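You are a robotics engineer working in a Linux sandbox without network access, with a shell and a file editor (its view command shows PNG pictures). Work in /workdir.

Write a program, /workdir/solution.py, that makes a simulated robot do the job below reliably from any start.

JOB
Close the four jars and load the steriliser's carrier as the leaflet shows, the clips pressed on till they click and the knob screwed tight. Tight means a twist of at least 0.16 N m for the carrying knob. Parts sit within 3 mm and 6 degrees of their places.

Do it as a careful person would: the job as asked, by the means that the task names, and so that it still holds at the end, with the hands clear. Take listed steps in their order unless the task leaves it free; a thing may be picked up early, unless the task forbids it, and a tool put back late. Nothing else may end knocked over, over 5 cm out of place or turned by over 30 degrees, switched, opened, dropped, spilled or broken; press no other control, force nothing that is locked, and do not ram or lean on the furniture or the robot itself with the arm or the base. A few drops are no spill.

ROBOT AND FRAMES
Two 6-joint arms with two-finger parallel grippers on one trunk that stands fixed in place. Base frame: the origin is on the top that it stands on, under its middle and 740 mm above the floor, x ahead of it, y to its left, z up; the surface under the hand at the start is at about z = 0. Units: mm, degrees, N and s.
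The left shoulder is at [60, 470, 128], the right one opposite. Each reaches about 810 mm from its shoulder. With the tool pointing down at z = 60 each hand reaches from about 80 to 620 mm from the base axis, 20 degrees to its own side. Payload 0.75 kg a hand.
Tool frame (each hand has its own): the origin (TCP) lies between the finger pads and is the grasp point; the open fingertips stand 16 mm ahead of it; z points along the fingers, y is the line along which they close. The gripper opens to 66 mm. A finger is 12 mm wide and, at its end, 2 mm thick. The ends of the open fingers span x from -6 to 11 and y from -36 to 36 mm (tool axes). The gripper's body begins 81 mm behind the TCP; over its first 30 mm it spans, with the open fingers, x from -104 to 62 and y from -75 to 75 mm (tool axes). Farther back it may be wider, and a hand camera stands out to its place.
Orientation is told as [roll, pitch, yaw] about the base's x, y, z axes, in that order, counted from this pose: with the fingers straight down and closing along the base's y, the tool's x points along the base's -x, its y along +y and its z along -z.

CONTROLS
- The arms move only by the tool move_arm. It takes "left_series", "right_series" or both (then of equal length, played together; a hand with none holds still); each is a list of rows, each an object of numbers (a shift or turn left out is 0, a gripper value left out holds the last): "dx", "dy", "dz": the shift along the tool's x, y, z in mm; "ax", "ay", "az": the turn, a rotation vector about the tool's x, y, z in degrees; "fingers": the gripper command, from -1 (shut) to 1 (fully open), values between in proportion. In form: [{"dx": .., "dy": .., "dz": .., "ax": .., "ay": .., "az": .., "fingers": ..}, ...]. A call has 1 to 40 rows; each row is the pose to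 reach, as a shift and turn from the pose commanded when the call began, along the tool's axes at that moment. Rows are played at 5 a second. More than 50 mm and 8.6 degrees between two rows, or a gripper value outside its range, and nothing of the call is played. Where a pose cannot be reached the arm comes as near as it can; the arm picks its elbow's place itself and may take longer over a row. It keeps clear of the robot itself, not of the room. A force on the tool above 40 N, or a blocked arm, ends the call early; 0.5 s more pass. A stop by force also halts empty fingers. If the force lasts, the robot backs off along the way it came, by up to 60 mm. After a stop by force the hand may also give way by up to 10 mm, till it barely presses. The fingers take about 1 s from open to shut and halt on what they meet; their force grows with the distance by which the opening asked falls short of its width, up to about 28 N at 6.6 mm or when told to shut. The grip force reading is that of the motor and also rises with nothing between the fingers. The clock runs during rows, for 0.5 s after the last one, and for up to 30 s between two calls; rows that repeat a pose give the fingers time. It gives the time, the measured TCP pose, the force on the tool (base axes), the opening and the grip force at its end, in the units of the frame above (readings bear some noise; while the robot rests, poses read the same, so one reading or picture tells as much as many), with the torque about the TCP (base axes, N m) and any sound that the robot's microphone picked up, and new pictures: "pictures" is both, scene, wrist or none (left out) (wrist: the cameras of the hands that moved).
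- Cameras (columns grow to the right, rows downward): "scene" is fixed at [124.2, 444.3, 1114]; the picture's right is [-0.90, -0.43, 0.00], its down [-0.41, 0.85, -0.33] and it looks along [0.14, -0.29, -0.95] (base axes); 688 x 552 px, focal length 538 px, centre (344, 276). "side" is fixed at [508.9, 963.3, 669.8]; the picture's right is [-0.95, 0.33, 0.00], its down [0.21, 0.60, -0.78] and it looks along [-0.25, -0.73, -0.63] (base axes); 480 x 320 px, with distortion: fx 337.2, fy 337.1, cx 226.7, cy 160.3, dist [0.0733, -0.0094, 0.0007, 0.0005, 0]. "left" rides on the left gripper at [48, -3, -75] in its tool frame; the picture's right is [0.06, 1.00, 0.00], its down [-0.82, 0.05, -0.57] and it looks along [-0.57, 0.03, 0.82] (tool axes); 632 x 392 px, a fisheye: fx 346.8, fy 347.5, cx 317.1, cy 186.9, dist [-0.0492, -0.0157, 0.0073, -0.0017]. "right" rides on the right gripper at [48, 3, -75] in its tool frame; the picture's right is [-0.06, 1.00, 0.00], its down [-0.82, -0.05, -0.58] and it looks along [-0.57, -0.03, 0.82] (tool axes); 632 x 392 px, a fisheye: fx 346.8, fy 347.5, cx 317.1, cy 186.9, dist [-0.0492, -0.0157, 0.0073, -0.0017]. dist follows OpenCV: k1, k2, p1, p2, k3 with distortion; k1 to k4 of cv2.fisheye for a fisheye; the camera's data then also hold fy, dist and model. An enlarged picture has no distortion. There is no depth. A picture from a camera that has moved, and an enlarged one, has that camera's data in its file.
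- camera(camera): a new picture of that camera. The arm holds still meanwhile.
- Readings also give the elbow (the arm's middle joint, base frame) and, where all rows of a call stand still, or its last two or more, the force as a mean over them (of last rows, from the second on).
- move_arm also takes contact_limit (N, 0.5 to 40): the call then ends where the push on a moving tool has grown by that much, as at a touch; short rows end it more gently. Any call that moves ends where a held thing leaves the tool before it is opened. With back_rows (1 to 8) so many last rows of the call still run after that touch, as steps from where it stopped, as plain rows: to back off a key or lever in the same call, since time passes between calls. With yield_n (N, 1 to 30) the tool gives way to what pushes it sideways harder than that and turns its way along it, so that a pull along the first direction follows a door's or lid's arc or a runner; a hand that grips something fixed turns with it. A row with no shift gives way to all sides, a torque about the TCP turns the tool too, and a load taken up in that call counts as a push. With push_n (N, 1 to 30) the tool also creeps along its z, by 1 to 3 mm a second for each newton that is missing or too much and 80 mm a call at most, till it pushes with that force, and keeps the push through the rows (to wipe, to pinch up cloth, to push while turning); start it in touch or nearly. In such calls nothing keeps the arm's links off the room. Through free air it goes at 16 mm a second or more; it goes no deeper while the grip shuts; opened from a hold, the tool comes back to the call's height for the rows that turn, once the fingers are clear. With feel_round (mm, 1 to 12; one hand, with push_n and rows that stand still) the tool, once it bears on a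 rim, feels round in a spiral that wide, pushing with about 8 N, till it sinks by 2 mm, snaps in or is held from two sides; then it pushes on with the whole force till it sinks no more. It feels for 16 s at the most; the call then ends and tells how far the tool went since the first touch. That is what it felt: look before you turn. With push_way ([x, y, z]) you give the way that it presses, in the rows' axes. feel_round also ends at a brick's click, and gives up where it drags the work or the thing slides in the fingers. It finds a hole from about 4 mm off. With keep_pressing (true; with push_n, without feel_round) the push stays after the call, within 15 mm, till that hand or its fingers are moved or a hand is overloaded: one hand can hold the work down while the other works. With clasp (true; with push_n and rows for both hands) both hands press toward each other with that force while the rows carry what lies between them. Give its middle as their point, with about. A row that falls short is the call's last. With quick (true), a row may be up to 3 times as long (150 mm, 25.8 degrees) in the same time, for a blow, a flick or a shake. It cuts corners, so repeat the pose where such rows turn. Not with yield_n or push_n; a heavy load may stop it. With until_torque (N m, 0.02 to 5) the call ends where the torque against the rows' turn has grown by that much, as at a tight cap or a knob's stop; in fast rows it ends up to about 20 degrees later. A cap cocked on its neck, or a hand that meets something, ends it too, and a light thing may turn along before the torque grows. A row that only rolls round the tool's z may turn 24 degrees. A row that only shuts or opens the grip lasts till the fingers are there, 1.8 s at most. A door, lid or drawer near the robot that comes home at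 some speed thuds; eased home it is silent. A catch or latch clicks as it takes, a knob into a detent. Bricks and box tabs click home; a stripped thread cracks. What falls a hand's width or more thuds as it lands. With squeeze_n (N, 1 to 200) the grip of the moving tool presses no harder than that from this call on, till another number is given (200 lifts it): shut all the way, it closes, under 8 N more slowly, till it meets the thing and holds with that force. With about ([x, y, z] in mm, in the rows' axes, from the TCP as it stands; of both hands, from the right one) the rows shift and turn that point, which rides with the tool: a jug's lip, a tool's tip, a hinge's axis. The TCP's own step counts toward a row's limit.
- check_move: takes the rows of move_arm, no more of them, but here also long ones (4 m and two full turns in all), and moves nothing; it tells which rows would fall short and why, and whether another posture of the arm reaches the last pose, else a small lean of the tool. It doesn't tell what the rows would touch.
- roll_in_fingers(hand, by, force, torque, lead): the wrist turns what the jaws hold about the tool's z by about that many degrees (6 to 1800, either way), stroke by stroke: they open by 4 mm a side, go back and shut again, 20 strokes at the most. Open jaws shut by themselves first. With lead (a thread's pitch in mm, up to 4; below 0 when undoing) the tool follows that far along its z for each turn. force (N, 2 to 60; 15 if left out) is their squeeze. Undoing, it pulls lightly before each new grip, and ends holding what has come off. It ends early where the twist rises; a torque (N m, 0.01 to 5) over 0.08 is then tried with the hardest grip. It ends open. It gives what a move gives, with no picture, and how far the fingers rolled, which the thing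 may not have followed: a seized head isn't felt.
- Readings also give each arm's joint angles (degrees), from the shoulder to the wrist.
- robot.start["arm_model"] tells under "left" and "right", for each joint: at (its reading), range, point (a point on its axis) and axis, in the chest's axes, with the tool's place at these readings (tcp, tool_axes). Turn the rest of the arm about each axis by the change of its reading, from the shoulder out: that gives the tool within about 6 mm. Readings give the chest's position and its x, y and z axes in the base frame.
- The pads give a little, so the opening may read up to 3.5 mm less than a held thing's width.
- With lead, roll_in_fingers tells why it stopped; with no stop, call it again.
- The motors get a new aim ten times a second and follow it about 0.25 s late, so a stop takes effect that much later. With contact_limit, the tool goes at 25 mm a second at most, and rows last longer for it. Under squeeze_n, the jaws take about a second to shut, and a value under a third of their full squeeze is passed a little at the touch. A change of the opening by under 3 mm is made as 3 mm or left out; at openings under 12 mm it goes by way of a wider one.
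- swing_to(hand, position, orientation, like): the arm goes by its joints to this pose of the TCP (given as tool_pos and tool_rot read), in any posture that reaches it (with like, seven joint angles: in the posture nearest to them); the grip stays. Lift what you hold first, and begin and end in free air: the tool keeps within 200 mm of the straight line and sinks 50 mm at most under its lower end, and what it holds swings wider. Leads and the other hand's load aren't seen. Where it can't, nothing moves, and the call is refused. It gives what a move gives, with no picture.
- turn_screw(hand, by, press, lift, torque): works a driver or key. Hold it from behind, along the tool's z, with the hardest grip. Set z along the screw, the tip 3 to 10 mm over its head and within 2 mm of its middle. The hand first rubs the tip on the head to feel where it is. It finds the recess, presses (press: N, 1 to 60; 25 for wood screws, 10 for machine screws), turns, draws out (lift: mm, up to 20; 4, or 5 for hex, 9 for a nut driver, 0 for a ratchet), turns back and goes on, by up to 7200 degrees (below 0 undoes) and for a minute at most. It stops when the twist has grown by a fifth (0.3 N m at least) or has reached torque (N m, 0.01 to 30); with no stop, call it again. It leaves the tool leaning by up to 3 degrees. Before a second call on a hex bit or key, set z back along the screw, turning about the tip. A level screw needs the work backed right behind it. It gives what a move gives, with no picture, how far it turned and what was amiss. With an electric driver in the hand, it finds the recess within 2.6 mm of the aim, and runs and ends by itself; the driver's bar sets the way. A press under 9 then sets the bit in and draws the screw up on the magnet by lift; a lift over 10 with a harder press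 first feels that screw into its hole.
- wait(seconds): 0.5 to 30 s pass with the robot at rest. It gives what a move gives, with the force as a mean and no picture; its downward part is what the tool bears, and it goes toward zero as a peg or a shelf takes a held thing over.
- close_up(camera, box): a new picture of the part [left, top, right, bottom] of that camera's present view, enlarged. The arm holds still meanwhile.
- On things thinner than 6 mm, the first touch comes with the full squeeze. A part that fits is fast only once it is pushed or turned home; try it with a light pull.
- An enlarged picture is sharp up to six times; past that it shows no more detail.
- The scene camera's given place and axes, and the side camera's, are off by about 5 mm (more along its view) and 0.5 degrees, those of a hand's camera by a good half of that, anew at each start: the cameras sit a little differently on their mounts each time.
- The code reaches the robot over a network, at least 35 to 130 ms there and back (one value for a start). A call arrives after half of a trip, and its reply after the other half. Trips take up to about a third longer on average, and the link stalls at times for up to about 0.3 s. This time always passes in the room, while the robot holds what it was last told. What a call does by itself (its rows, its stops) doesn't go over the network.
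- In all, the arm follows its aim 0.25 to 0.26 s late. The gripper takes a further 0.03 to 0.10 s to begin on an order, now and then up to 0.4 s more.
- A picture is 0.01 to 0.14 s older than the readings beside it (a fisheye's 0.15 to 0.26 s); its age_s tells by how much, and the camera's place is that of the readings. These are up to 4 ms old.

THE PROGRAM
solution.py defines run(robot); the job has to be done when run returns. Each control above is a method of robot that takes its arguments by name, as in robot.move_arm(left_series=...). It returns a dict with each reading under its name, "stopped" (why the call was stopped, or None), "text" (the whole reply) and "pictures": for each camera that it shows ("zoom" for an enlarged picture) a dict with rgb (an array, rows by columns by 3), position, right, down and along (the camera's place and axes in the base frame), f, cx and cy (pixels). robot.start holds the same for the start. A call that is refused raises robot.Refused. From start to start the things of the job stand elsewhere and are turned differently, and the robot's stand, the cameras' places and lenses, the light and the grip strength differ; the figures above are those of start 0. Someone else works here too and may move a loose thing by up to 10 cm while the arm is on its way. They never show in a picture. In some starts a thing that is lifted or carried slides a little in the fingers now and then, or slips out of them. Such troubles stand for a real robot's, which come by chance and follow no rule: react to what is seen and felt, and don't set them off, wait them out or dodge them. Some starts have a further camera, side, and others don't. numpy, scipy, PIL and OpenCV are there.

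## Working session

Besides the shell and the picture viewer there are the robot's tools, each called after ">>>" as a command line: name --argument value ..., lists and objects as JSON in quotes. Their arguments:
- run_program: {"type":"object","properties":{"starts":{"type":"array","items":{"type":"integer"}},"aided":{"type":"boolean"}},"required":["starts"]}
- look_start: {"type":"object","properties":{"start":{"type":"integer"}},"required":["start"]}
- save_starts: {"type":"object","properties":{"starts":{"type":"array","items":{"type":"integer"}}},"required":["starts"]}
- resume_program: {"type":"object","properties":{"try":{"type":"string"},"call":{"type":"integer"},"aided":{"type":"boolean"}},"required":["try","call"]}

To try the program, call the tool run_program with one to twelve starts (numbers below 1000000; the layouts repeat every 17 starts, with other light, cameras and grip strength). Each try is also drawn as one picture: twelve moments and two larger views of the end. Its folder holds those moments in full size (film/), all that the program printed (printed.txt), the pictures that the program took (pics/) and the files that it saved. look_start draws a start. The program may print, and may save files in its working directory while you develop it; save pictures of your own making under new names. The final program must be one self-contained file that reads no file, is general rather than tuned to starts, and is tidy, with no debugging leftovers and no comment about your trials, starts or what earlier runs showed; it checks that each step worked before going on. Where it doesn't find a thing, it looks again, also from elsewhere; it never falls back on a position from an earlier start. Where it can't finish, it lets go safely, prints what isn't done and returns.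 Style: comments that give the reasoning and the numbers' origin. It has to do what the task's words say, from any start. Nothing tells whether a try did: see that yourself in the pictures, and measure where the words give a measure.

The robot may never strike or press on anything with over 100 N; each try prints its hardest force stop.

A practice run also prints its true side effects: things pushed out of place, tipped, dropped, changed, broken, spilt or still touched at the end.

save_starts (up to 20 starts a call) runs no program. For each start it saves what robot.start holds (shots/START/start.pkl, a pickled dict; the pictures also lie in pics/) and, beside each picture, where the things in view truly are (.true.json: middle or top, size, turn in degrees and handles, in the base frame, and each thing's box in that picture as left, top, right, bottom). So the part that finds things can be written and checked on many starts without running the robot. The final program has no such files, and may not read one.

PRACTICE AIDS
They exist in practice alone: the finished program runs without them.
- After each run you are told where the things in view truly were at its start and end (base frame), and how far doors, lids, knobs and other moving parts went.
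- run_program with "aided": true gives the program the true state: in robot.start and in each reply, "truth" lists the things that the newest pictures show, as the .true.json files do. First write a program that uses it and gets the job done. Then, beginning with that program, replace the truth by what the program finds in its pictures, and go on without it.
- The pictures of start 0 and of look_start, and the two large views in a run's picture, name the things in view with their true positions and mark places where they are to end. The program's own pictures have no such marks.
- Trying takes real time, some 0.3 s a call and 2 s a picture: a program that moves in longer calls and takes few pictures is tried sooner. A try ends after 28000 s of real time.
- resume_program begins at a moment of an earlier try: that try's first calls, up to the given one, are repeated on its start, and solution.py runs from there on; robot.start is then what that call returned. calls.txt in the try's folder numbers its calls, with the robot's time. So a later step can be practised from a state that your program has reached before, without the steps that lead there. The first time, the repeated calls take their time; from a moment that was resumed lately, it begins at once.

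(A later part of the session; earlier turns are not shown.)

```bash
cd /workdir; python3 mont.py /tmp/m.png 2 0.8 runs/040_start262/v0227_023.jpg runs/040_start262/v0236_024.jpg runs/040_start262/v0238_025.jpg runs/040_start262/v0251_026.jpg runs/040_start262/v0251_028.jpg runs/040_start262/v0251_029.jpg; cat src/j_hands.py
```

```text
# ---------------------------------------------------------------------------------------------
# Taking things and putting them down
# ---------------------------------------------------------------------------------------------

def vantage(arm, tool, points, balls, blocks, pillars, mask, rolls):
    """The posture in free air, close to this tool pose, from which the camera best sees the points.

    mask is the camera's view with the fingers, and what they hold, marked as hidden.
    """
    aside, back, up, inward, roll = grid([0, 12, 25, 40, 60, 80, 130], [0, 30, 55], [0, 15, 35, 60, 90, 120],
                                         [0, 35], rolls).T
    home = unit((SHOULDERS[arm.side] - tool)[:2, 3])
    tools = shift(*np.outer(home, inward), up) @ tool @ turn("z", roll) @ shift(aside, 0, -back)
    postures = arm.solve(tools)
    gaps = arm_clearance(arm, postures, balls, blocks, 14)
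    able = arm.allows(postures) & (gaps > 4)
    if not able.any():
        raise Trouble(f"the {arm.side} hand has no room to look")
    cameras, points = arm.camera(postures[able]), points[::len(points) // 60 + 1]
    seen = (mask.shows(mask.at(np.eye(4)).pixels(apply(inverse(cameras), points)), 12)
            & [unobstructed(points, camera[:3, 3], pillars) for camera in cameras]).mean(1)
    # A grazing view tells little about the distance.
    grazing = np.maximum(0.55 - unit(cameras[:, :3, 3] - points.mean(0))[:, 2], 0)
    costs = length(tools[:, :3, 3] - tool[:3, 3]) / 450 + np.abs(roll) / 900 + (14 - gaps) / 25
    return postures[able][np.argmax(seen - grazing - costs[able])]


class Load:
    """A thing in a hand. held is its pose in the tool frame, width the opening that it left."""

    PIVOT = TIP - [0, 0, 6]     # the middle of what the pads touch
    PADS = np.eye(3)[:, [0, 2, 1]]  # their plane, and its normal
    # How far the held pose may be off (mm and degrees along the tool's axes). The closing fingers
    # centre a thing and square it to their pads; later it moves little, unless it slides.
    NEW, KNOWN, SLID = [0.6, 2, 0.6, 0.7, 0.9, 3], [0.4, 0.3, 0.4, 0.4, 1, 0.5], [4, 2, 4, 3, 6, 4]

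    def __init__(self, arm, thing, grip, held):
        self.arm, self.thing, self.grip, self.held, self.width = arm, thing, grip, held, arm.opening
        self.handling = HANDLING[thing.kind]
        self.taken_at, self.taken_from = arm.tool(), thing.pose

    @property
    def pose(self):
        return self.arm.tool() @ self.held

    @property
    def raised(self):
        """The tool's pose with the thing lifted clear of where it was taken."""
        return shift(0, 0, self.handling.lift) @ self.taken_at

    def balls(self):
        points = apply(self.held, self.thing.kind.points[::4])
        return np.vstack([hand_balls(self.width), np.column_stack([points, np.full(len(points), 2)])])

    def masked(self, view):
        """The view without the held thing; a seal hides only what lies behind its ring."""
        if self.thing.kind is SEAL:
            for part in turn("z", np.arange(0, 360, 20)):
                view.hide(apply(self.pose @ part, grid([21.5, 29.5], [-5, 5], [0, 4])), 2)
            view.hide(apply(self.pose, grid([26, 40], [-6, 6], [0, 4])), 2)
        else:
            view.hide(apply(self.pose, self.thing.kind.points), 4)
        return view

    def fit_within(self, shape, view, doubt, reach, spins=()):
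        swings = [turn(axis, times * size) for axis, size in zip("yz", doubt[4:]) for times in (0, -1, 1, -2, 2)]
        guesses = [*(shift(*self.PIVOT) @ np.array(swings) @ shift(*-self.PIVOT) @ self.held),
                   *(self.held @ turn("z", spin) for spin in spins)]
        modes = np.column_stack([about(self.PIVOT, self.held, doubt),
                                 gap(self.held @ turn("z", max(spins, default=0) / 2), self.held)])
        return locate(shape, view, guesses, modes, reach, 1, self.PADS, centred=True)

    def fit(self, shape, view, usual):
        """The held pose that best fits a view given in the tool frame.

        Much is hidden by the fingers, and a free fit would wander along the line of sight.
        So it is held to the usual doubt, unless a slide clearly fits better.
        """
        # A seal that slides between the pads spins about its own middle.
        spins = (-5, 5, -10, 10, -15, 15) if self.thing.kind is SEAL else ()
        held = self.fit_within(shape, view, usual, usual[1] + 1)
        slid = self.fit_within(shape, view, self.SLID, 10, spins)
        # Where little of it shows, some slide always fits a bit better.
        telling = min(held.seen, slid.seen) > 0.4 or held.score < self.handling.sure
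        log('  scores %.2f %.2f'%(held.score,slid.score),'WIDE %s'%'!' if telling and slid.score > held.score + 0.06 else '')  # DEV
        return slid if telling and slid.score > held.score + 0.06 else held

    def fit_thermometer(self, view):
        """Seen end on, its ticks and digits pass for edges. So its cap is found first, then its swing about that."""
        top = self.held @ shift(0, 0, CAP_LEVEL)
        cap = locate(CAP_SHAPE, view, [top], [6, 2, 6, 3, 8, 3], 14, 1, self.PADS, keep=4, centred=True).pose
        beside_cap = view.at(view.pose)
        beside_cap.hide(apply(cap, CAP_SHAPE.edges[:, POINT]), 4)

        def refine(picture, guess, play):
            modes = about(cap[:3, 3], guess, [play, play, play, 1, 1, 1])
            return Fit(THERMOMETER_SHAPE, [picture], guess, modes, widths=(6, 4, 3, 2, 1.5, 1, 1))

        def merit(fit):
            """Misses count against hits, so the scale is taken to be hidden only if it is found nowhere."""
            return (fit.score - 0.4 - 0.015 * abs(gap(fit.pose, self.held)[4])) * fit.count

        swung = nudge(top, grid(*(cap - top)[:3, 3], 0, np.arange(-15, 16), 0)) @ shift(0, 0, -CAP_LEVEL)
        return refine(view, max((refine(beside_cap, guess, 0.1) for guess in swung), key=merit).pose, 0.5)

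    def check(self, usual=KNOWN):
        """See in a picture of the hand whether the thing has slid along the pads or swung on them."""
        arm, self.thing.pose = self.arm, self.pose
        view = arm.picture(self.thing.points, 40)
        shape = self.thing.shape_from(view.eye)
        view = view.at(inverse(arm.tool()) @ view.pose)
        fit = self.fit_thermometer(view) if self.thing.kind is THERMOMETER else self.fit(shape, view, usual)
        slide = to_six(shift(*-self.PIVOT) @ fit.pose @ self.grip.pose @ shift(*self.PIVOT))
        log('in hand',self.thing.kind.name,gap(fit.pose,self.held),'score %.2f seen %.2f'%(fit.score,fit.seen),'open',arm.opening,'slide',slide);show(view,shape,fit.pose)  # DEV
        if fit.score < self.handling.sure or abs(arm.opening - self.width) > 4:
            raise Trouble(f"the {self.thing.kind.name} is not held as it should be")
        self.held = fit.pose
        # Beyond this the fingers would be in the way at the seat; so it gets a new grip if it can.
        if self.handling.rests and (length(slide[[0, 2]]) > 8 or length(slide[3:5]) > 11):
            raise Trouble(f"the {self.thing.kind.name} hangs askew")


class Hands(Bench):
    """Moves one thing at a time, and measures it with the hand camera at every step."""

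    def __init__(self, robot):
        super().__init__(robot)
        self.load = None

    def pillars(self, thing):
        """What may stand between a camera and the thing that it looks at."""
        return [(*other.pose[:2, 3], 27, other.points[:, 2].max()) for other in self.all(*JARS, LID)
                if lean(other.pose) < 10 and length((other.pose - thing.pose)[:2, 3]) > 20]

    def masked(self, view, thing):
        """The view without the load, and without the clips and the knob where they lie higher than the thing."""
        for other in self.all(CLIP, KNOB):
            if other.middle[2] > thing.middle[2] + 5 and not (self.load and self.load.thing is other):
                view.hide(other.points, 4)
        return self.load.masked(view) if self.load else view

    def fit(self, arm, thing, spread, settled=False):
        """Fit the thing within spread mm of where it is thought to be, in a new picture.

        The height of a settled thing is known, which counts where only a part of it is in sight.
        """
        view = arm.picture(thing.points, 30 + 2 * spread)
        view = self.masked(view, thing)
        shape, pillars = thing.shape_from(view.eye), self.pillars(thing)
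        yaws = [0] if lean(thing.pose) < 10 and thing.kind not in (SEAL, CLIP, CARRIER) else [0, -spread / 2, spread / 2]
        guesses = [nudge(thing.pose, [0, 0, z, 0, 0, yaw]) for z in ([0] if settled else [0, -2, 2]) for yaw in yaws]
        pivot = apply(thing.pose, [shape.edges[:, POINT].mean(0)])[0]
        doubt = [spread, spread, 0.8, 0.5, 0.5, 4] if settled else [3, 3, 2, 1.5, 1.5, 4]
        fit = locate(shape, view, guesses, about(pivot, thing.pose, doubt), spread, max(0.7, spread / 10),
                     pillars=pillars, centred=settled)
        # A ring's edges fit at any turn, and those of its tab only when they are close already.
        if thing.kind is SEAL and fit.score > SEAL.enough[2] and abs(spin := tab_turn(view, fit.pose)) > 2:
            turned = fit.pose @ turn("z", spin + np.array([0, -3, 3]))
            other = locate(shape, view, turned, about(pivot, turned[0], doubt), 1, 0.7, pillars=pillars)
            log('TAB',spin,fit.score,other.score)  # DEV
            fit = other if other.score > fit.score else fit
        log('measure',thing.kind.name,'moved',gap(fit.pose,thing.pose),'score %.2f seen %.2f'%(fit.score,fit.seen));show(view,shape,fit.pose,pillars)  # DEV
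        return fit

    def measure(self, arm, thing, spread, settled=False):
        """The thing's pose. Where it isn't clearly found at once, it is looked for farther round."""
        fit = self.fit(arm, thing, spread, settled)
        if fit.seen < 0.1:      # hidden, which is no sign that it has gone
            return thing.pose
        if fit.score < thing.kind.enough[2] + 0.1:
            wider = self.fit(arm, thing, 2 * spread + 4, settled)
            fit = wider if wider.seen > 0.1 and wider.score > fit.score + 0.03 else fit
        if fit.score < thing.kind.enough[2]:
            raise Lost(thing)
        return fit.pose

    def bulk(self, arm):
        if self.load and self.load.arm is arm:
            return self.load.balls(), self.blocks(self.load.thing)
        return super().bulk(arm)

    def go_by_joints(self, arm, posture, pace=40):
        """Glass and rubber hang by the pads' friction alone, so a load is carried more slowly."""
        super().go_by_joints(arm, posture, 28 if self.load else pace)

    def stow(self, arm):
        """A load is not swung out over the floor; it waits over the place that it came from."""
        if self.load and self.load.arm is arm:
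            self.go_to(arm, self.load.raised)
        else:
            super().stow(arm)

    def step_back(self, arm, opening):
        """Draw an empty hand back if it is close to something, or would be with this opening."""
        swept = np.vstack([hand_balls(width) for width in np.linspace(arm.opening, opening, 4)])
        if clearance(carried(arm.tool(), swept), [part for thing in self.things for part in thing.blocks()]) < 2:
            log('STEP BACK')  # DEV
            arm.go(arm.line(arm.tool() @ BACK_OFF), pace=10)

    def set_opening(self, arm, opening):
        """Make an empty hand ready, without catching hold of anything on the way."""
        self.step_back(arm, opening)
        arm.set_fingers(opening)
        if arm.opening > opening + 3.5:
            self.open_up(arm, FULL_OPENING)
            raise Trouble(f"something is between the {arm.side} hand's fingers")

    def look_at(self, arm, thing, tool, spread, settled=False):
        """Measure a thing from close to this tool pose."""
        mask = arm.without_fingers(arm.lens, arm.opening)
        points = apply(thing.pose, thing.shape_from((tool @ arm.mount)[:3, 3] + 60 * UP).edges[:, POINT])
        if thing.kind is CARRIER:   # only the part that the load is to go into matters
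            points = points[length((points - (tool @ self.load.held)[:3, 3])[:, :2]) < 40]
        balls, blocks = self.bulk(arm)
        if self.load:
            mask, rolls = self.load.masked(mask), [0]
        else:   # an empty hand may roll its camera round to a better side, but is not to straddle anything
            balls, rolls = np.vstack([balls, hand_balls(0)]), [0, 90, -90, 180]
        self.go_by_joints(arm, vantage(arm, tool, points, balls, blocks, self.pillars(thing), mask, rolls))
        return self.measure(arm, thing, spread, settled)

    def take(self, arm, thing, grip, blocks):
        """Measure the thing, and close the fingers on it."""
        self.use(arm)
        self.set_opening(arm, grip.opening)
        thing.pose, skew = best_turn(arm, thing, grip, thing.pose, blocks, picking=True)
        thing.pose = self.look_at(arm, thing, grip.swivelled(thing.pose, skew) @ grip.pose, 14)
        tool = grip.swivelled(thing.pose, skew) @ grip.pose
        joints = arm.solve(np.array([tool, tool @ BACK_OFF]))
        if (np.any((joints < JOINT_LOW - 4) | (joints > JOINT_HIGH + 4))
                or arm_clearance(arm, joints, behind_tips(hand_balls(grip.opening)), blocks).min() < -3):
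            raise Trouble(f"the {thing.kind.name} lies otherwise than was planned for")
        self.go_to(arm, tool @ BACK_OFF)
        arm.settle(tool @ shift(0, 0, -22), TIP, -tool[:3, 2], 1.5)
        # Someone may have moved it since, so one last look before the fingers go down round it.
        fit = self.fit(arm, thing, 3, settled=True)
        if fit.seen > 0.3 and fit.score < 0.7 * thing.kind.enough[2]:
            raise Lost(thing)
        try:
            self.close_in(arm, tool)
        except Trouble:
            self.open_up(arm, grip.opening)
            raise
        arm.set_fingers(0)
        log('gripped',arm.opening,arm.reply[arm.side+'_finger_force'],'skew',skew)  # DEV
        # The pads give by up to 3.5 mm, and a rubber wall by some more.
        if not max(1, grip.width - 6) < arm.opening < grip.width + 6:
            self.open_up(arm, grip.opening)
            raise Trouble(f"the {thing.kind.name} was missed")
        # The fingers have centred it and squared it to their pads; only the miss along the pads remains.
        miss = to_six(inverse(arm.tool()) @ tool) * [1, 0, 1, 0, 1, 0]
        self.load = Load(arm, thing, grip, to_pose(miss) @ inverse(grip.pose))

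    def raise_load(self, blocks):
        load = self.load
        if load.thing.kind in JARS and gravity_load(load.arm.joints)[1] > MOST_LOAD:
            self.draw_in(blocks)
        self.lift(load.raised)
        load.check(Load.NEW)    # only now does it hang by the grip, and show if it tips

    @staticmethod
    def close_in(arm, tool):
        """Bring the open fingers round a thing in one go if they can, since rocking may push it away."""
        for short in (8, 0):
            arm.advance(tool @ shift(0, 0, -short), catch_up=True)
            log('  in',short,arm.miss(tool @ shift(0, 0, -short), TIP))  # DEV
            arm.check_free(tool @ shift(0, 0, -short), TIP, 6)
        if length(arm.miss(tool, TIP)) > 1.6:
            arm.settle(tool, TIP, -tool[:3, 2], 1.3)

    def draw_in(self, blocks):
        """Slide the load over the table toward the shoulder, till that has the strength to lift it."""
        load, arm = self.load, self.load.arm
        aside, way, yaw = grid(np.arange(-60, 61, 15), [30, 50, 70, 90, 110], [0, -10, 10, -20, 20]).T
        home = np.radians(bearing((SHOULDERS[arm.side] - load.pose)[:2, 3]) + aside)
        steps = np.column_stack([way * np.cos(home), way * np.sin(home), 0 * way, 0 * way, 0 * way, yaw])
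        tools = nudge(shift(0, 0, 4) @ arm.tool(), np.linspace(0.1, 1, 10)[:, None, None] * steps)
        gaps = arm_clearance(arm, arm.solve(shift(0, 0, 10) @ tools), load.balls(), blocks).min(0)
        costs = (posture_cost(arm, tools).max(0) + way / 400 + np.exp(-gaps.clip(0) / 4)
                 + np.maximum(gravity_load(arm.solve(tools[-1]))[:, 1] - MOST_LOAD + 0.5, 0))
        best = np.argmin(np.where(gaps > 1, costs, np.inf))
        log('DRAW',steps[best],costs[best],gaps[best],gravity_load(arm.joints)[1],gravity_load(arm.solve(tools[-1,best]))[1])  # DEV
        if gaps[best] > 1 and np.isfinite(costs[best]):
            try:
                arm.go(arm.solve(tools[:, best]), pace=10)
            finally:
                # Should it have to be put back, then here.
                sunk = shift(0, 0, load.taken_at[2, 3] - arm.tool()[2, 3])
                load.taken_at, load.taken_from = sunk @ arm.tool(), sunk @ load.pose
            log('  drawn',arm.miss(tools[-1,best],TIP),arm.reply[arm.side+'_wrist_force'])  # DEV

    def lift(self, tool):
        """At a stretch the joints' friction may swallow most of a lift, so what is missing is made up."""
        arm = self.load.arm
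        for _ in range(4):
            arm.go(arm.line(tool), pace=10)
            log('  lift',arm.miss(tool,TIP))  # DEV
            if arm.miss(tool, TIP)[2] > -5:
                break

    def carry(self, place, blocks, hosts=()):
        """Bring the load to just above its place. Tells the tool's pose for it at the place.

        Of the hosts that the load is to sit on, the first that shows is measured from nearly the
        same posture, so that what errors the arm has left cancel out.
        """
        load, arm = self.load, self.load.arm
        self.use(arm)
        lift = shift(0, 0, load.handling.lift)
        place, _ = best_turn(arm, load.thing, load.grip, place, blocks)
        for host in hosts:
            try:
                pose = self.look_at(arm, host, lift @ place @ inverse(load.held), 3, settled=True)
            except Lost:
                if host is hosts[-1]:
                    raise
                continue
            place = shift(*apply(pose @ inverse(host.pose), [place[:3, 3]])[0] - place[:3, 3]) @ place
            host.pose[:2, 3] = pose[:2, 3]
            break
        self.go_to(arm, lift @ place @ inverse(load.held))
        load.check()
        return place @ inverse(load.held)

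    def lower(self, tool, mouth, to=-1.5):
        """Lower the load through the mouth of its place; tells how far above the place it stopped."""
        arm, foot = self.load.arm, self.load.held[:3, 3]
        arm.settle(shift(0, 0, mouth + 3) @ tool, foot, UP, (0.6, 0.6, 2.0))
        for height in np.linspace(mouth + 3, to, int((mouth + 3 - to) / 10) + 2)[1:]:
            stopped = arm.advance(shift(0, 0, height) @ tool)
            log('  down',round(height,1),arm.miss(tool, foot),arm.reply[arm.side+'_wrist_force'],arm.reply['stopped'],arm.reply.get('heard'))  # DEV
            if stopped:
                raise Trouble(f"the {arm.side} arm was stopped: {stopped}")
            # The arm gives by about 1 mm for each newton, so lagging by 7 mm means a light touch.
            if arm.miss(tool, foot)[2] > height + 7:
                break
        return arm.miss(tool, foot)[2]

    @staticmethod
    def open_up(arm, opening):
        arm.set_fingers(opening)
        arm.go(arm.line(arm.tool() @ BACK_OFF), pace=10)

    def let_go(self, pose=None):
        """Open the hand and draw it back. The load comes to lie in this pose, if that is known."""
        load, self.load = self.load, None
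        load.thing.pose = load.pose if pose is None else pose
        self.open_up(load.arm, load.grip.opening)

    def put_down(self, place, blocks):
        """Set the load on the table or the rack, and let go only once it has come down."""
        for _ in range(3):
            tool = self.carry(place, blocks)
            if self.lower(tool, 0) < 5:
                return self.let_go(tool @ self.load.held)
            self.lift(shift(0, 0, 10) @ self.load.arm.tool())
        raise Trouble(f"the {self.load.thing.kind.name} does not come down")

    def confirm_load(self):
        """After a trouble, find out whether the hand still holds its load."""
        load = self.load
        load.arm.set_fingers(0)
        if load.arm.opening < max(1, load.width - 4):
            self.load, load.thing.pose = None, load.pose
            raise Lost(load.thing)
        load.width = load.arm.opening

    def put_back(self):
        """Free the hand where it took its load: however that hangs, there is room for both."""
        load = self.load
        self.go_to(load.arm, load.raised)
        load.arm.follow(load.arm.line(load.taken_at), pace=5, learn=False, contact_limit=20)
        self.let_go(load.taken_from)

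    def set_down(self):
        """As a last resort, lower the load straight down till something bears it."""
        arm = self.load.arm
        drop = apply(self.load.pose, self.load.thing.kind.points)[:, 2].min() + 3
        arm.follow(arm.line(shift(0, 0, -drop) @ arm.tool()), pace=5, learn=False, contact_limit=8)
        self.let_go()

    def reach_over(self, arm, tools, opening, blocks, costs=0):
        """Choose the handiest of these tool poses, and bring the hand to just above it."""
        costs = stance_cost(arm, tools, [opening], 18, blocks) + costs
        if not np.isfinite(costs.min()):
            raise Trouble(f"the {arm.side} hand has no room")
        self.set_opening(arm, opening)
        self.go_to(arm, shift(0, 0, 18) @ tools[costs.argmin()])
        return tools[costs.argmin()]
```

View /tmp/m.png

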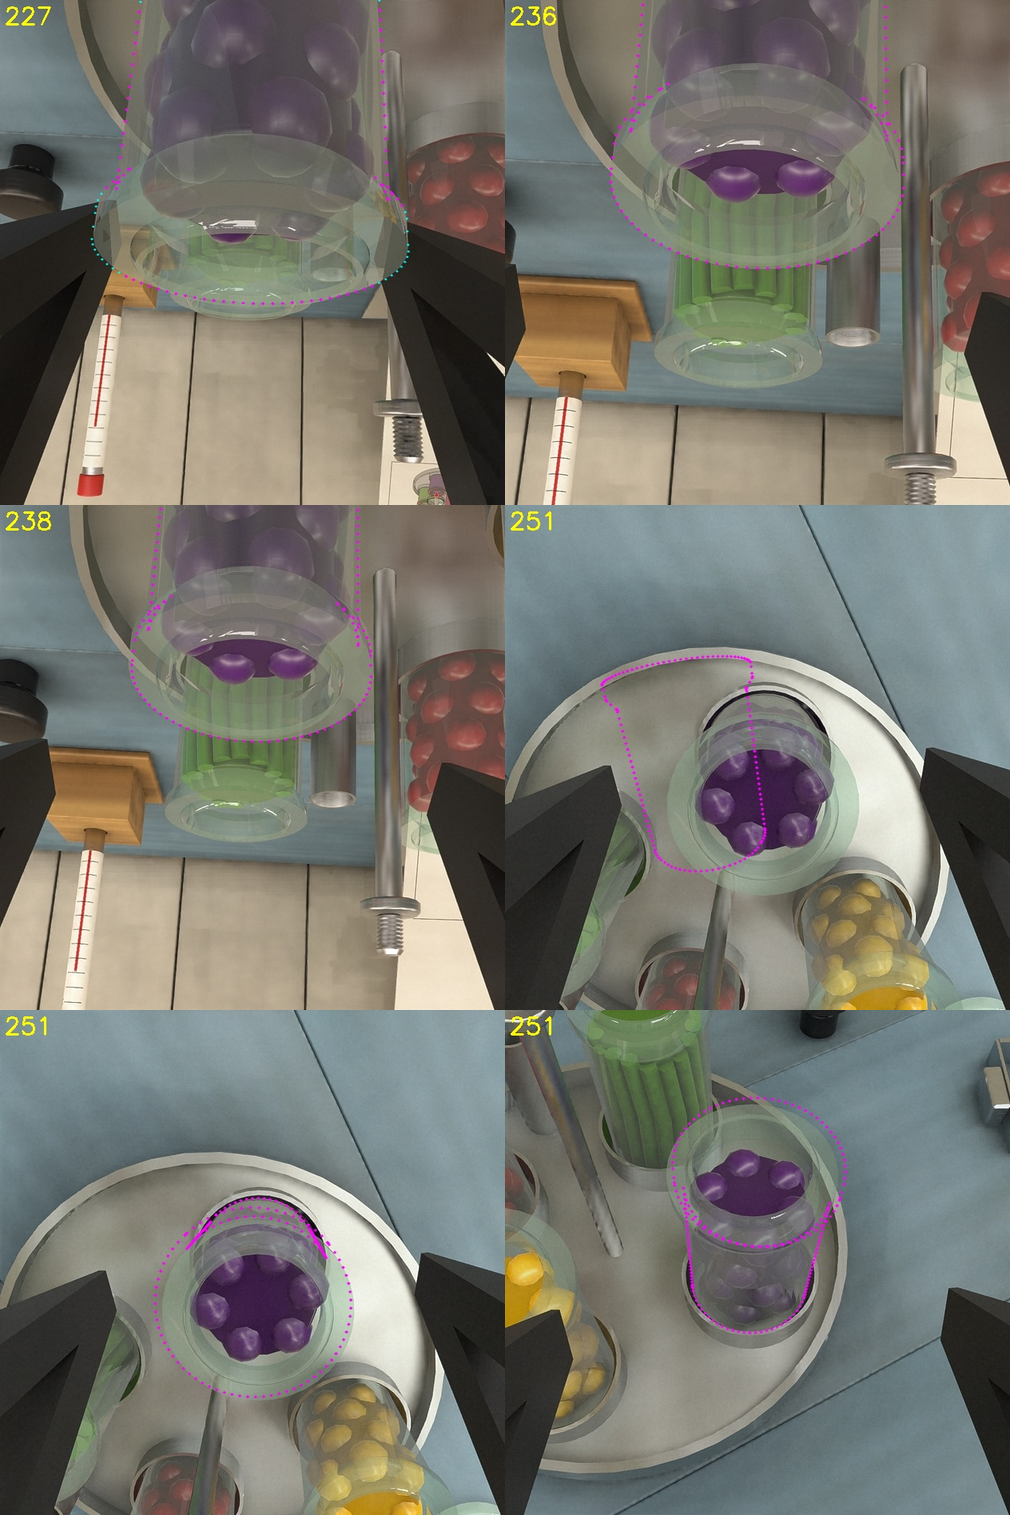

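```bash
cd /workdir; cat src/e_edges.py src/f_shapes.py
```

```text
# ---------------------------------------------------------------------------------------------
# Finding a shape's pose by its edges
# ---------------------------------------------------------------------------------------------
# A shape is a table of samples along its edges. A row holds the point, the edge's direction, the
# normals of the two faces that meet there, and how much the sample counts when none, one or both
# of these faces look at the camera.
POINT, ALONG, FACE_A, FACE_B, COUNTS = (slice(i, i + 3) for i in range(0, 15, 3))
SHARP, SOFT, OUTLINE, HOLLOW, GLASS, UNSEEN = (
    (0, 1, 1), (0, 1, 0.4), (0, 1, 0), (0, 0, 0.5), (0.4, 1, 0.7), (0, 0, 0))


def edge(start, end, face_a, face_b, counts, step=2.5):
    start, end = np.array(start, float), np.array(end, float)
    parts = max(1, round(length(end - start) / step))
    return np.array([[*(start + (end - start) * (i + 0.5) / parts), *unit(end - start), *face_a, *face_b, *counts]
                     for i in range(parts)])


def moved(pose, edges):
    """The samples carried by a pose, or a copy of them for each pose of a stack."""
    vectors = edges[:, :12].reshape(-1, 3) @ np.swapaxes(pose[..., :3, :3], -1, -2)
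    vectors[..., ::4, :] += pose[..., None, :3, 3]
    vectors = vectors.reshape(-1, 12)
    return np.hstack([vectors, np.tile(edges[:, COUNTS], (len(vectors) // len(edges), 1))])


def lathe(*profile, step=2.5):
    """A round body; its profile of (radius, height, counts) runs up the outside and down the inside."""
    corners = np.array([[radius, 0, height] for radius, height, _ in profile], float)
    faces = unit(np.cross([0, 1, 0], np.diff(corners, axis=0)))
    edges = []
    for corner, (_, _, counts), below, above in zip(corners[1:], profile[1:], faces, faces[1:]):
        if any(counts):
            angles = np.linspace(0, 360, max(16, round(2 * np.pi * corner[0] / step)), endpoint=False)
            edges.append(moved(turn("z", angles), np.array([[*corner, 0, 1, 0, *below, *above, *counts]])))
    # A smooth side has an edge only where it turns away from the camera.
    for start, end, face, (_, _, counts) in zip(corners, corners[1:], faces, profile[1:]):
        if face[0] > 0.7 and length(end - start) > 3 and any(counts):
            halves = apply(turn("z", [-5, 5]), [face])[:, 0]
            edges.append(moved(turn("z", np.arange(0, 360, 10)), edge(start, end, *halves, OUTLINE, step)))
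    return np.vstack(edges)


def prism(corners, low, high, counts=SHARP, step=2.5):
    """A polygon, given anticlockwise, drawn out from one height to another."""
    corners = np.array(corners, float)
    ahead = np.roll(corners, -1, 0)
    faces = unit(np.cross(np.pad(ahead - corners, [(0, 0), (0, 1)]), [0, 0, 1]))
    edges = []
    for a, b, face, before in zip(corners, ahead, faces, np.roll(faces, 1, 0)):
        edges += [edge([*a, z], [*b, z], face, [0, 0, up], counts, step) for z, up in ((low, -1), (high, 1))]
        bend = np.cross(before, face)[2]
        edges.append(edge([*a, low], [*a, high], before, face,
                          counts if bend > 0.5 else OUTLINE if bend > 0 else HOLLOW if bend < -0.5 else UNSEEN, step))
    return np.vstack(edges)


def cuboid(left, right, front, back, low, high, counts=SHARP, step=2.5):
    return prism([(left, front), (right, front), (right, back), (left, back)], low, high, counts, step)


def unobstructed(points, eye, pillars):
    """Which points the eye sees past these upright cylinders (x, y, radius, top)."""
    free = np.ones(len(points), bool)
    sight = eye - points
    for x, y, radius, top in pillars:
        offset = [x, y] - points[:, :2]
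        below_top = np.clip((top - points[:, 2]) / np.maximum(sight[:, 2], 1e-6), 0, 1)
        nearest = np.clip(np.sum(offset * sight[:, :2], 1) / (length(sight[:, :2]) ** 2 + 1e-6), 0, below_top)
        free &= (below_top == 0) | (length(offset - nearest[:, None] * sight[:, :2]) > radius)
    return free


class Shape:
    """The edges of a thing. With a tone, a measure of its colour, only rises of that tone count."""

    def __init__(self, *edges, tone=None):
        self.edges = np.vstack(edges)
        self.tone = tone

    def outline(self, view, pose, pillars=()):
        """The samples that face the camera, how much each counts, and which of them nothing hides."""
        sight = apply(inverse(pose), [view.eye]) - self.edges[:, POINT]
        facing = sum(np.sum(sight * self.edges[:, face], 1) > 0 for face in (FACE_A, FACE_B))
        counts = np.choose(facing, self.edges[:, COUNTS].T)
        edges, counts = self.edges[counts > 0], counts[counts > 0]
        points = apply(pose, edges[:, POINT])
        return edges, counts, view.shows(view.pixels(points)) & unobstructed(points, view.eye, pillars)

    def image(self, view):
        return view.layer(self.tone, lambda: cv2.GaussianBlur(
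            view.colours if self.tone is None else self.tone(view.colours).astype(np.float32), (0, 0), 0.6))


def project(view, poses, edges):
    """Each sample's pixel, and the direction in the picture that leads out across its edge."""
    pixels, ahead, outward = (view.pixels(apply(poses, edges[:, POINT] + 0.1 * way))
                              for way in (0, edges[:, ALONG], edges[:, FACE_A] + edges[:, FACE_B]))
    across = unit(ahead - pixels)[..., ::-1] * [1, -1]
    return pixels, across * np.copysign(1, np.sum(across * (outward - pixels), -1))[..., None]


def nearest_edges(image, pixels, across, width):
    """How far across each sample the likeliest edge lies (pixels), and how steep it is."""
    steps = np.arange(-round(5 * width) - 3, round(5 * width) + 4) / 2
    aside = np.array([-1.5, 0, 1.5])[:, None, None, None] * (across[:, None, ::-1] * [1, -1])
    places = (pixels[:, None] + steps[:, None] * across[:, None] + aside).astype(np.float32)
    strips = [cv2.remap(image, strip, None, cv2.INTER_CUBIC, borderMode=cv2.BORDER_REPLICATE) for strip in places]
    profile = sum(strips) / 3
    slope, lengthwise = profile[:, :-2] - profile[:, 2:], (strips[2] - strips[0])[:, 1:-1] / 3
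    slope, lengthwise = ((length(slope), length(lengthwise)) if image.ndim == 3
                         else (np.maximum(slope, 0), np.abs(lengthwise)))
    slope = np.sqrt(np.maximum(slope ** 2 - (2 * lengthwise) ** 2, 0))     # drops edges over 27 degrees askew
    before, here, after = slope[:, :-2], slope[:, 1:-1], slope[:, 2:]
    peaks = np.sqrt(here) * ((here > before) & (here >= after)) * np.exp(-0.5 * (steps[2:-2] / width) ** 2)
    best = np.arange(len(pixels)), peaks.argmax(1)
    between_steps = 0.25 * (before - after)[best] / np.minimum((before + after - 2 * here)[best], -1e-6)
    return steps[2:-2][best[1]] + np.clip(between_steps, -0.25, 0.25), here[best] * (peaks[best] > 0)


class Fit:
    """The pose, close to a first guess, at which a shape's edges lie on those in the views.

    doubt holds the guess's six standard deviations, or, in columns, the ways in which it may be
    wrong. count is the number of samples in sight, seen their share of all, and score the share of
    them that lie on an edge. weight is the inverse covariance that the pictures alone give.
    """

    FAINT, CLEAR = 1.2, 6.0     # steepness (grey levels per pixel) of picture noise and of a sure edge
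    SCATTER = 0.1               # pixels; what is left of the errors when all samples are averaged

    def __init__(self, shape, views, guess, doubt, start=None, widths=(3, 2, 1.4, 1, 1), pillars=()):
        modes = np.diag(doubt) if np.ndim(doubt) == 1 else doubt
        self.pose = guess if start is None else start
        amounts = np.linalg.lstsq(modes, gap(self.pose, guess), rcond=None)[0]
        for width in widths:
            slopes, misses, steep, counts, total = map(np.concatenate, zip(
                *(self.compare(shape, view, width, pillars) for view in views)))
            sure = np.clip((steep - self.FAINT) / (self.CLEAR - self.FAINT), 0, 1) ** 0.5
            step = np.zeros(len(amounts))
            for _ in range(4):
                left = misses - slopes @ modes @ step
                weights = counts * sure / (1 + (2 * left / width) ** 2) / (total.mean() * (width * self.SCATTER) ** 2)
                self.weight = slopes.T * weights @ slopes
                step = np.linalg.solve(modes.T @ self.weight @ modes + np.eye(len(step)),
                                       modes.T @ (slopes.T @ (weights * misses)) - amounts)
            amounts += step
            self.pose = nudge(guess, modes @ amounts)
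        self.score = np.sum(counts * sure * np.exp(-0.5 * (left / widths[-1]) ** 2)) / max(counts.sum(), 1e-6)
        self.count, self.seen = counts.sum(), counts.sum() / total.sum()

    def compare(self, shape, view, width, pillars):
        edges, counts, free = shape.outline(view, self.pose, pillars)
        pixels, across = project(view, self.pose, edges)
        nudged = view.pixels(apply(nudge(self.pose, 0.01 * np.eye(6)), edges[:, POINT]))
        slopes = np.sum((nudged - pixels) * across, -1).T / 0.01
        misses, steep = nearest_edges(shape.image(view), np.clip(pixels, -9, 9999), across, width)
        return slopes, misses, steep, counts * free, [counts.sum()]


def edge_field(image, hidden, blur):
    """At each pixel, the edges nearby as a vector; colour edges have no sign, so their angle is doubled."""
    image = cv2.GaussianBlur(image, (0, 0), max(0.5, blur / 3))
    right, down = (cv2.Sobel(image, cv2.CV_32F, *order, scale=max(1, blur / 2) / 8) for order in ((1, 0), (0, 1)))
    if image.ndim == 3:
        dot = functools.partial(np.einsum, "ijk,ijk->ij")
        field = np.dstack([dot(right, right) - dot(down, down), 2 * dot(right, down)])
        field /= length(field)[..., None] + (0.6 * Fit.CLEAR) ** 2
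    else:
        field = -np.dstack([right, down])
        field /= length(field)[..., None] + Fit.CLEAR
    return cv2.GaussianBlur(field * ~hidden[..., None], (0, 0), blur)


def scan(shape, view, guesses, shifts, step, keep, pillars):
    """Try each guess at each shift, which lie step mm apart, and give the best few poses."""
    blur = max(1.0, round(1.1 * step * view.scale(guesses[0])) / 2)
    image, origins = shape.image(view), np.array(guesses)[:, :3, 3]
    reach = length(shape.edges[:, POINT]).max() + length(shifts).max() + 4 * step
    bounds = view.pixels(grid(*np.linspace(origins.min(0) - reach, origins.max(0) + reach, 3).T))
    low, high = np.clip(bounds.min(0), 0, view.size - 8).astype(int), np.clip(bounds.max(0), 0, view.size).astype(int) + 8
    window = np.s_[low[1]:high[1], low[0]:high[0]]
    field = edge_field(image[window], view.hidden[window], blur)
    scores = []
    for guess in guesses:
        edges, counts, _ = shape.outline(view, guess)
        few = np.random.default_rng(0).permutation(len(edges))[:220]
        points = apply(guess, edges[few, POINT])
        counts = counts[few] * unobstructed(points, view.eye, pillars) / counts[few].sum()
        right, down = project(view, guess, edges[few])[1].T
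        expected = [right * right - down * down, 2 * right * down] if image.ndim == 3 else [right, down]
        places = (view.pixels(points + shifts[:, None]) - low).astype(np.float32)
        found = cv2.remap(field, places, None, cv2.INTER_LINEAR)
        scores.append(found.reshape(len(shifts), -1) @ (np.transpose(expected) * counts[:, None]).ravel())
    poses = (shift(*shifts.T) @ np.array(guesses)[:, None]).reshape(-1, 4, 4)
    order = np.argsort(-np.ravel(scores))[:400]
    marks = apply(poses[order], shape.edges[::len(shape.edges) // 12, POINT])
    best = []
    for i in range(len(order)):
        if len(best) < keep and all(length(marks[i] - marks[j]).max() > 2.1 * step for j in best):
            best.append(i)
    return poses[order[best]]


def locate(shape, view, guesses, doubt, spread, step, plane=np.eye(3), keep=3, pillars=(), centred=False):
    """The best fit within spread mm of the guesses, along the first two columns of plane.

    The doubt is counted from the first guess if centred, else from each pose that the scan finds.
    """
    span = np.arange(-round(spread / step), round(spread / step) + 1) * step
    scale = view.scale(guesses[0])
    last = max(1.0, 0.3 * scale)    # the shapes are true to about 0.3 mm
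    widths = [*np.geomspace(max(0.8 * step * scale, 2 * last), last, 5), last]
    fits = [Fit(shape, [view], guesses[0] if centred else start, doubt, start, widths, pillars)
            for start in scan(shape, view, guesses, grid(span, span, [0]) @ plane.T, step, keep, pillars)]
    return max(fits, key=lambda fit: fit.score)


def about(point, pose, doubt):
    """The ways in which a pose may be wrong, if it turns about this point and not its origin."""
    return gap(shift(*point) @ to_pose(0.01 * np.diag(doubt)) @ shift(*-np.asarray(point)) @ pose, pose).T / 0.01


# ---------------------------------------------------------------------------------------------
# The things, as measured in close-ups from many sides
# ---------------------------------------------------------------------------------------------

def darkness(colours):
    return -np.minimum(colours.mean(-1), 110)


def finger_shape(opening):
    """The three edges of each finger that the hand camera sees against the background."""
    (left, *_, tip_left), (_, right, _, tip_right), (inner, *_, tip_inner), (_, outer, _, tip_outer) = (
        finger_outline(opening, [-40, -20, 0, 16]))
    lines = [([tip_right - 1, tip_inner, 16], [tip_left + 1, tip_inner, 16], [0, -1, 1]),
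             ([tip_left, tip_inner, 16], [left, inner, -40], [-1, -1, 0]),
             ([tip_right, tip_outer, 16], [right, outer, -20], [1, 1, 0])]
    return Shape(*(edge(*(np.multiply(v, [1, side, 1]) for v in (start, end, out, out)), (1, 1, 1), step=1.5)
                   for start, end, out in lines for side in (1, -1)), tone=darkness)


# The carrier's frame has the thermometer's tube on its y axis. Its tray stands on feet, 6 mm high.
RING_RADIUS, RING_TOP, TUBE_Y, TUBE_TOP = 66.05, 26.0, 88.05, 62.1
FLOOR, SEAT_LEVEL, WASHER_TOP, STUD_TOP = 9.0, 12.0, 135.0, 147.0
CARRIER_SHAPE = Shape(
    lathe((0, 6, UNSEEN), (107, 6, (0, 0.3, 0)), (107, 22, SHARP), (102.9, 22, SHARP), (102.9, FLOOR, UNSEEN), step=6),
    moved(turn("z", [45, 135, 225, 315]) @ shift(RING_RADIUS),
          lathe((29.8, FLOOR, UNSEEN), (29.8, RING_TOP, SHARP), (27.9, RING_TOP, SHARP), (27.9, FLOOR, HOLLOW),
                (0, FLOOR, UNSEEN), step=4)),
    moved(shift(0, TUBE_Y), lathe((11.2, RING_TOP, UNSEEN), (11.2, TUBE_TOP, SHARP), (9.65, TUBE_TOP, SHARP),
                                  (9.65, FLOOR, UNSEEN), step=2)),
    lathe((3.95, 46, UNSEEN), (3.95, 121, OUTLINE), (3.95, 122, UNSEEN), step=5),
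    lathe((0, 132, UNSEEN), (9, 132, OUTLINE), (9, 134.4, SOFT), (3.9, WASHER_TOP, UNSEEN), (3.9, 146, OUTLINE),
          (3, STUD_TOP, SOFT), (0, STUD_TOP, UNSEEN), step=1.5))


def orangeness(colours):
    """High on a seal, and about nothing on wood, steel and glass."""
    return colours @ np.float32([1.0, -1.6, 0.6])


def greenness(colours):
    """Clear glass hardly differs in brightness from what lies behind it, but it tints it green."""
    tint = cv2.GaussianBlur(colours @ np.float32([-0.3, 1, -0.7]) / (colours[..., 1] + 10), (0, 0), 0.8)
    return np.clip(1200 * (tint - np.median(tint[::4, ::4])), -70, 150)


def brightness(colours):
    return colours[..., 0]


def warmth(colours):
    return colours @ np.float32([1.5, 0.0, -1.5])


# Round things have their origin in the middle of their underside.
JAR_SHAPE = Shape(lathe(
    (0, 0, UNSEEN), (24, 0, (0, 0.6, 0)), (25.7, 2.5, (0, 0.6, 0)), (25.7, 68, (0, 0.1, 0)), (28.6, 72, OUTLINE),
    (28.6, 77, OUTLINE), (0, 77, UNSEEN)), tone=greenness)
# From close above, the thin wall hardly shows and the fruit's edges mislead; the flange is plain.
FLANGE_SHAPE = Shape(lathe((0, 72, UNSEEN), (28.6, 72, OUTLINE), (28.6, 77, OUTLINE), (0, 77, UNSEEN), step=1.5),
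                     tone=greenness)
LID_SHAPE = Shape(lathe(
    (0, 0, UNSEEN), (15.5, 0, (0.4, 0.4, 0.4)), (18.2, 6.9, (0.3, 0.3, 0.3)), (28.5, 6.9, (0.2, 1, 0.2)),
    (28.5, 15.4, (0, 1, 0.2)), (27, 17, (0, 1, 0.3)), (0, 17, UNSEEN)))
KNOB_SHAPE = Shape(lathe(
    (0, 0, UNSEEN), (11, 0, (0, 0.6, 0)), (11, 19.3, UNSEEN), (18, 19.3, (0, 0.5, 0)), (18, 29, OUTLINE),
    (17.4, 31.5, OUTLINE), (15.6, 33, OUTLINE), (0, 33, UNSEEN), step=1.5), tone=darkness)
# The thermometer's steel foot mirrors what is round it, so only its scale and its cap count.
CAP_LEVEL = 177.0
CAP_SHAPE = Shape(lathe((0, -6.2, UNSEEN), (8.5, -6.2, OUTLINE), (8.5, 6.3, OUTLINE), (7.9, 7, OUTLINE), (0, 7, UNSEEN),
                        step=1.2))
THERMOMETER_SHAPE = Shape(moved(shift(0, 0, CAP_LEVEL), CAP_SHAPE.edges),
                          lathe((0, 55.8, UNSEEN), (7.25, 55.8, OUTLINE), (7.25, 58, UNSEEN), step=1.2),
                          lathe((7.25, 56, UNSEEN), (7.25, 160, OUTLINE), step=4))


def seal_shape():
    """The ring, with its tab along x."""
    ring = lathe((23.1, 0.4, UNSEEN), (28.6, 0.4, OUTLINE), (28.6, 2.8, OUTLINE), (23.1, 2.8, OUTLINE),
                 (23.1, 0.4, OUTLINE), (28.6, 0.4, UNSEEN))
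    tab = cuboid(26, 39.3, -5, 5, 1, 2.4, OUTLINE, step=0.8)
    return Shape(ring[(ring[:, 0] < 25) | (np.abs(ring[:, 1]) > 6)], tab[tab[:, 0] > 29.5], tone=orangeness)


def clip_shape():
    """The bar along x with its origin under the middle, the legs below and the block on top."""
    leg = [(29.8, 0), (29.8, -17), (32.8, -23.4), (34, -23.4), (32.4, 1.6)]
    band = prism(leg + [(-x, z) for x, z in leg[::-1]], -7, 7, SOFT, step=2)
    top = cuboid(-13.1, 13.1, -6.8, 6.8, 1.6, 10.4, SOFT, step=1.5)
    return Shape(moved(turn("x", 90), band), top[top[:, 2] > 2])


def stand_shape():
    body = cuboid(-28, 28, -28, 28, 5, 45, SOFT)
    return Shape(cuboid(-39.8, 39.8, -39.8, 39.8, 1, 5, OUTLINE), body[body[:, 2] > 5.1],
                 lathe((12, 45, UNSEEN), (8, 45, SOFT), (8, 30, UNSEEN)))


RACK_SHAPE = Shape(cuboid(-40, 40, -166, 166, 0, 5, OUTLINE, step=5), tone=warmth)
# An A3 sheet that leans back by 30 degrees; its origin is the middle of its lower edge.
LEAFLET_SHAPE = Shape(moved(turn("y", 30), cuboid(0, 1, -210, 210, 0, 301, OUTLINE, step=8)), tone=brightness)
```

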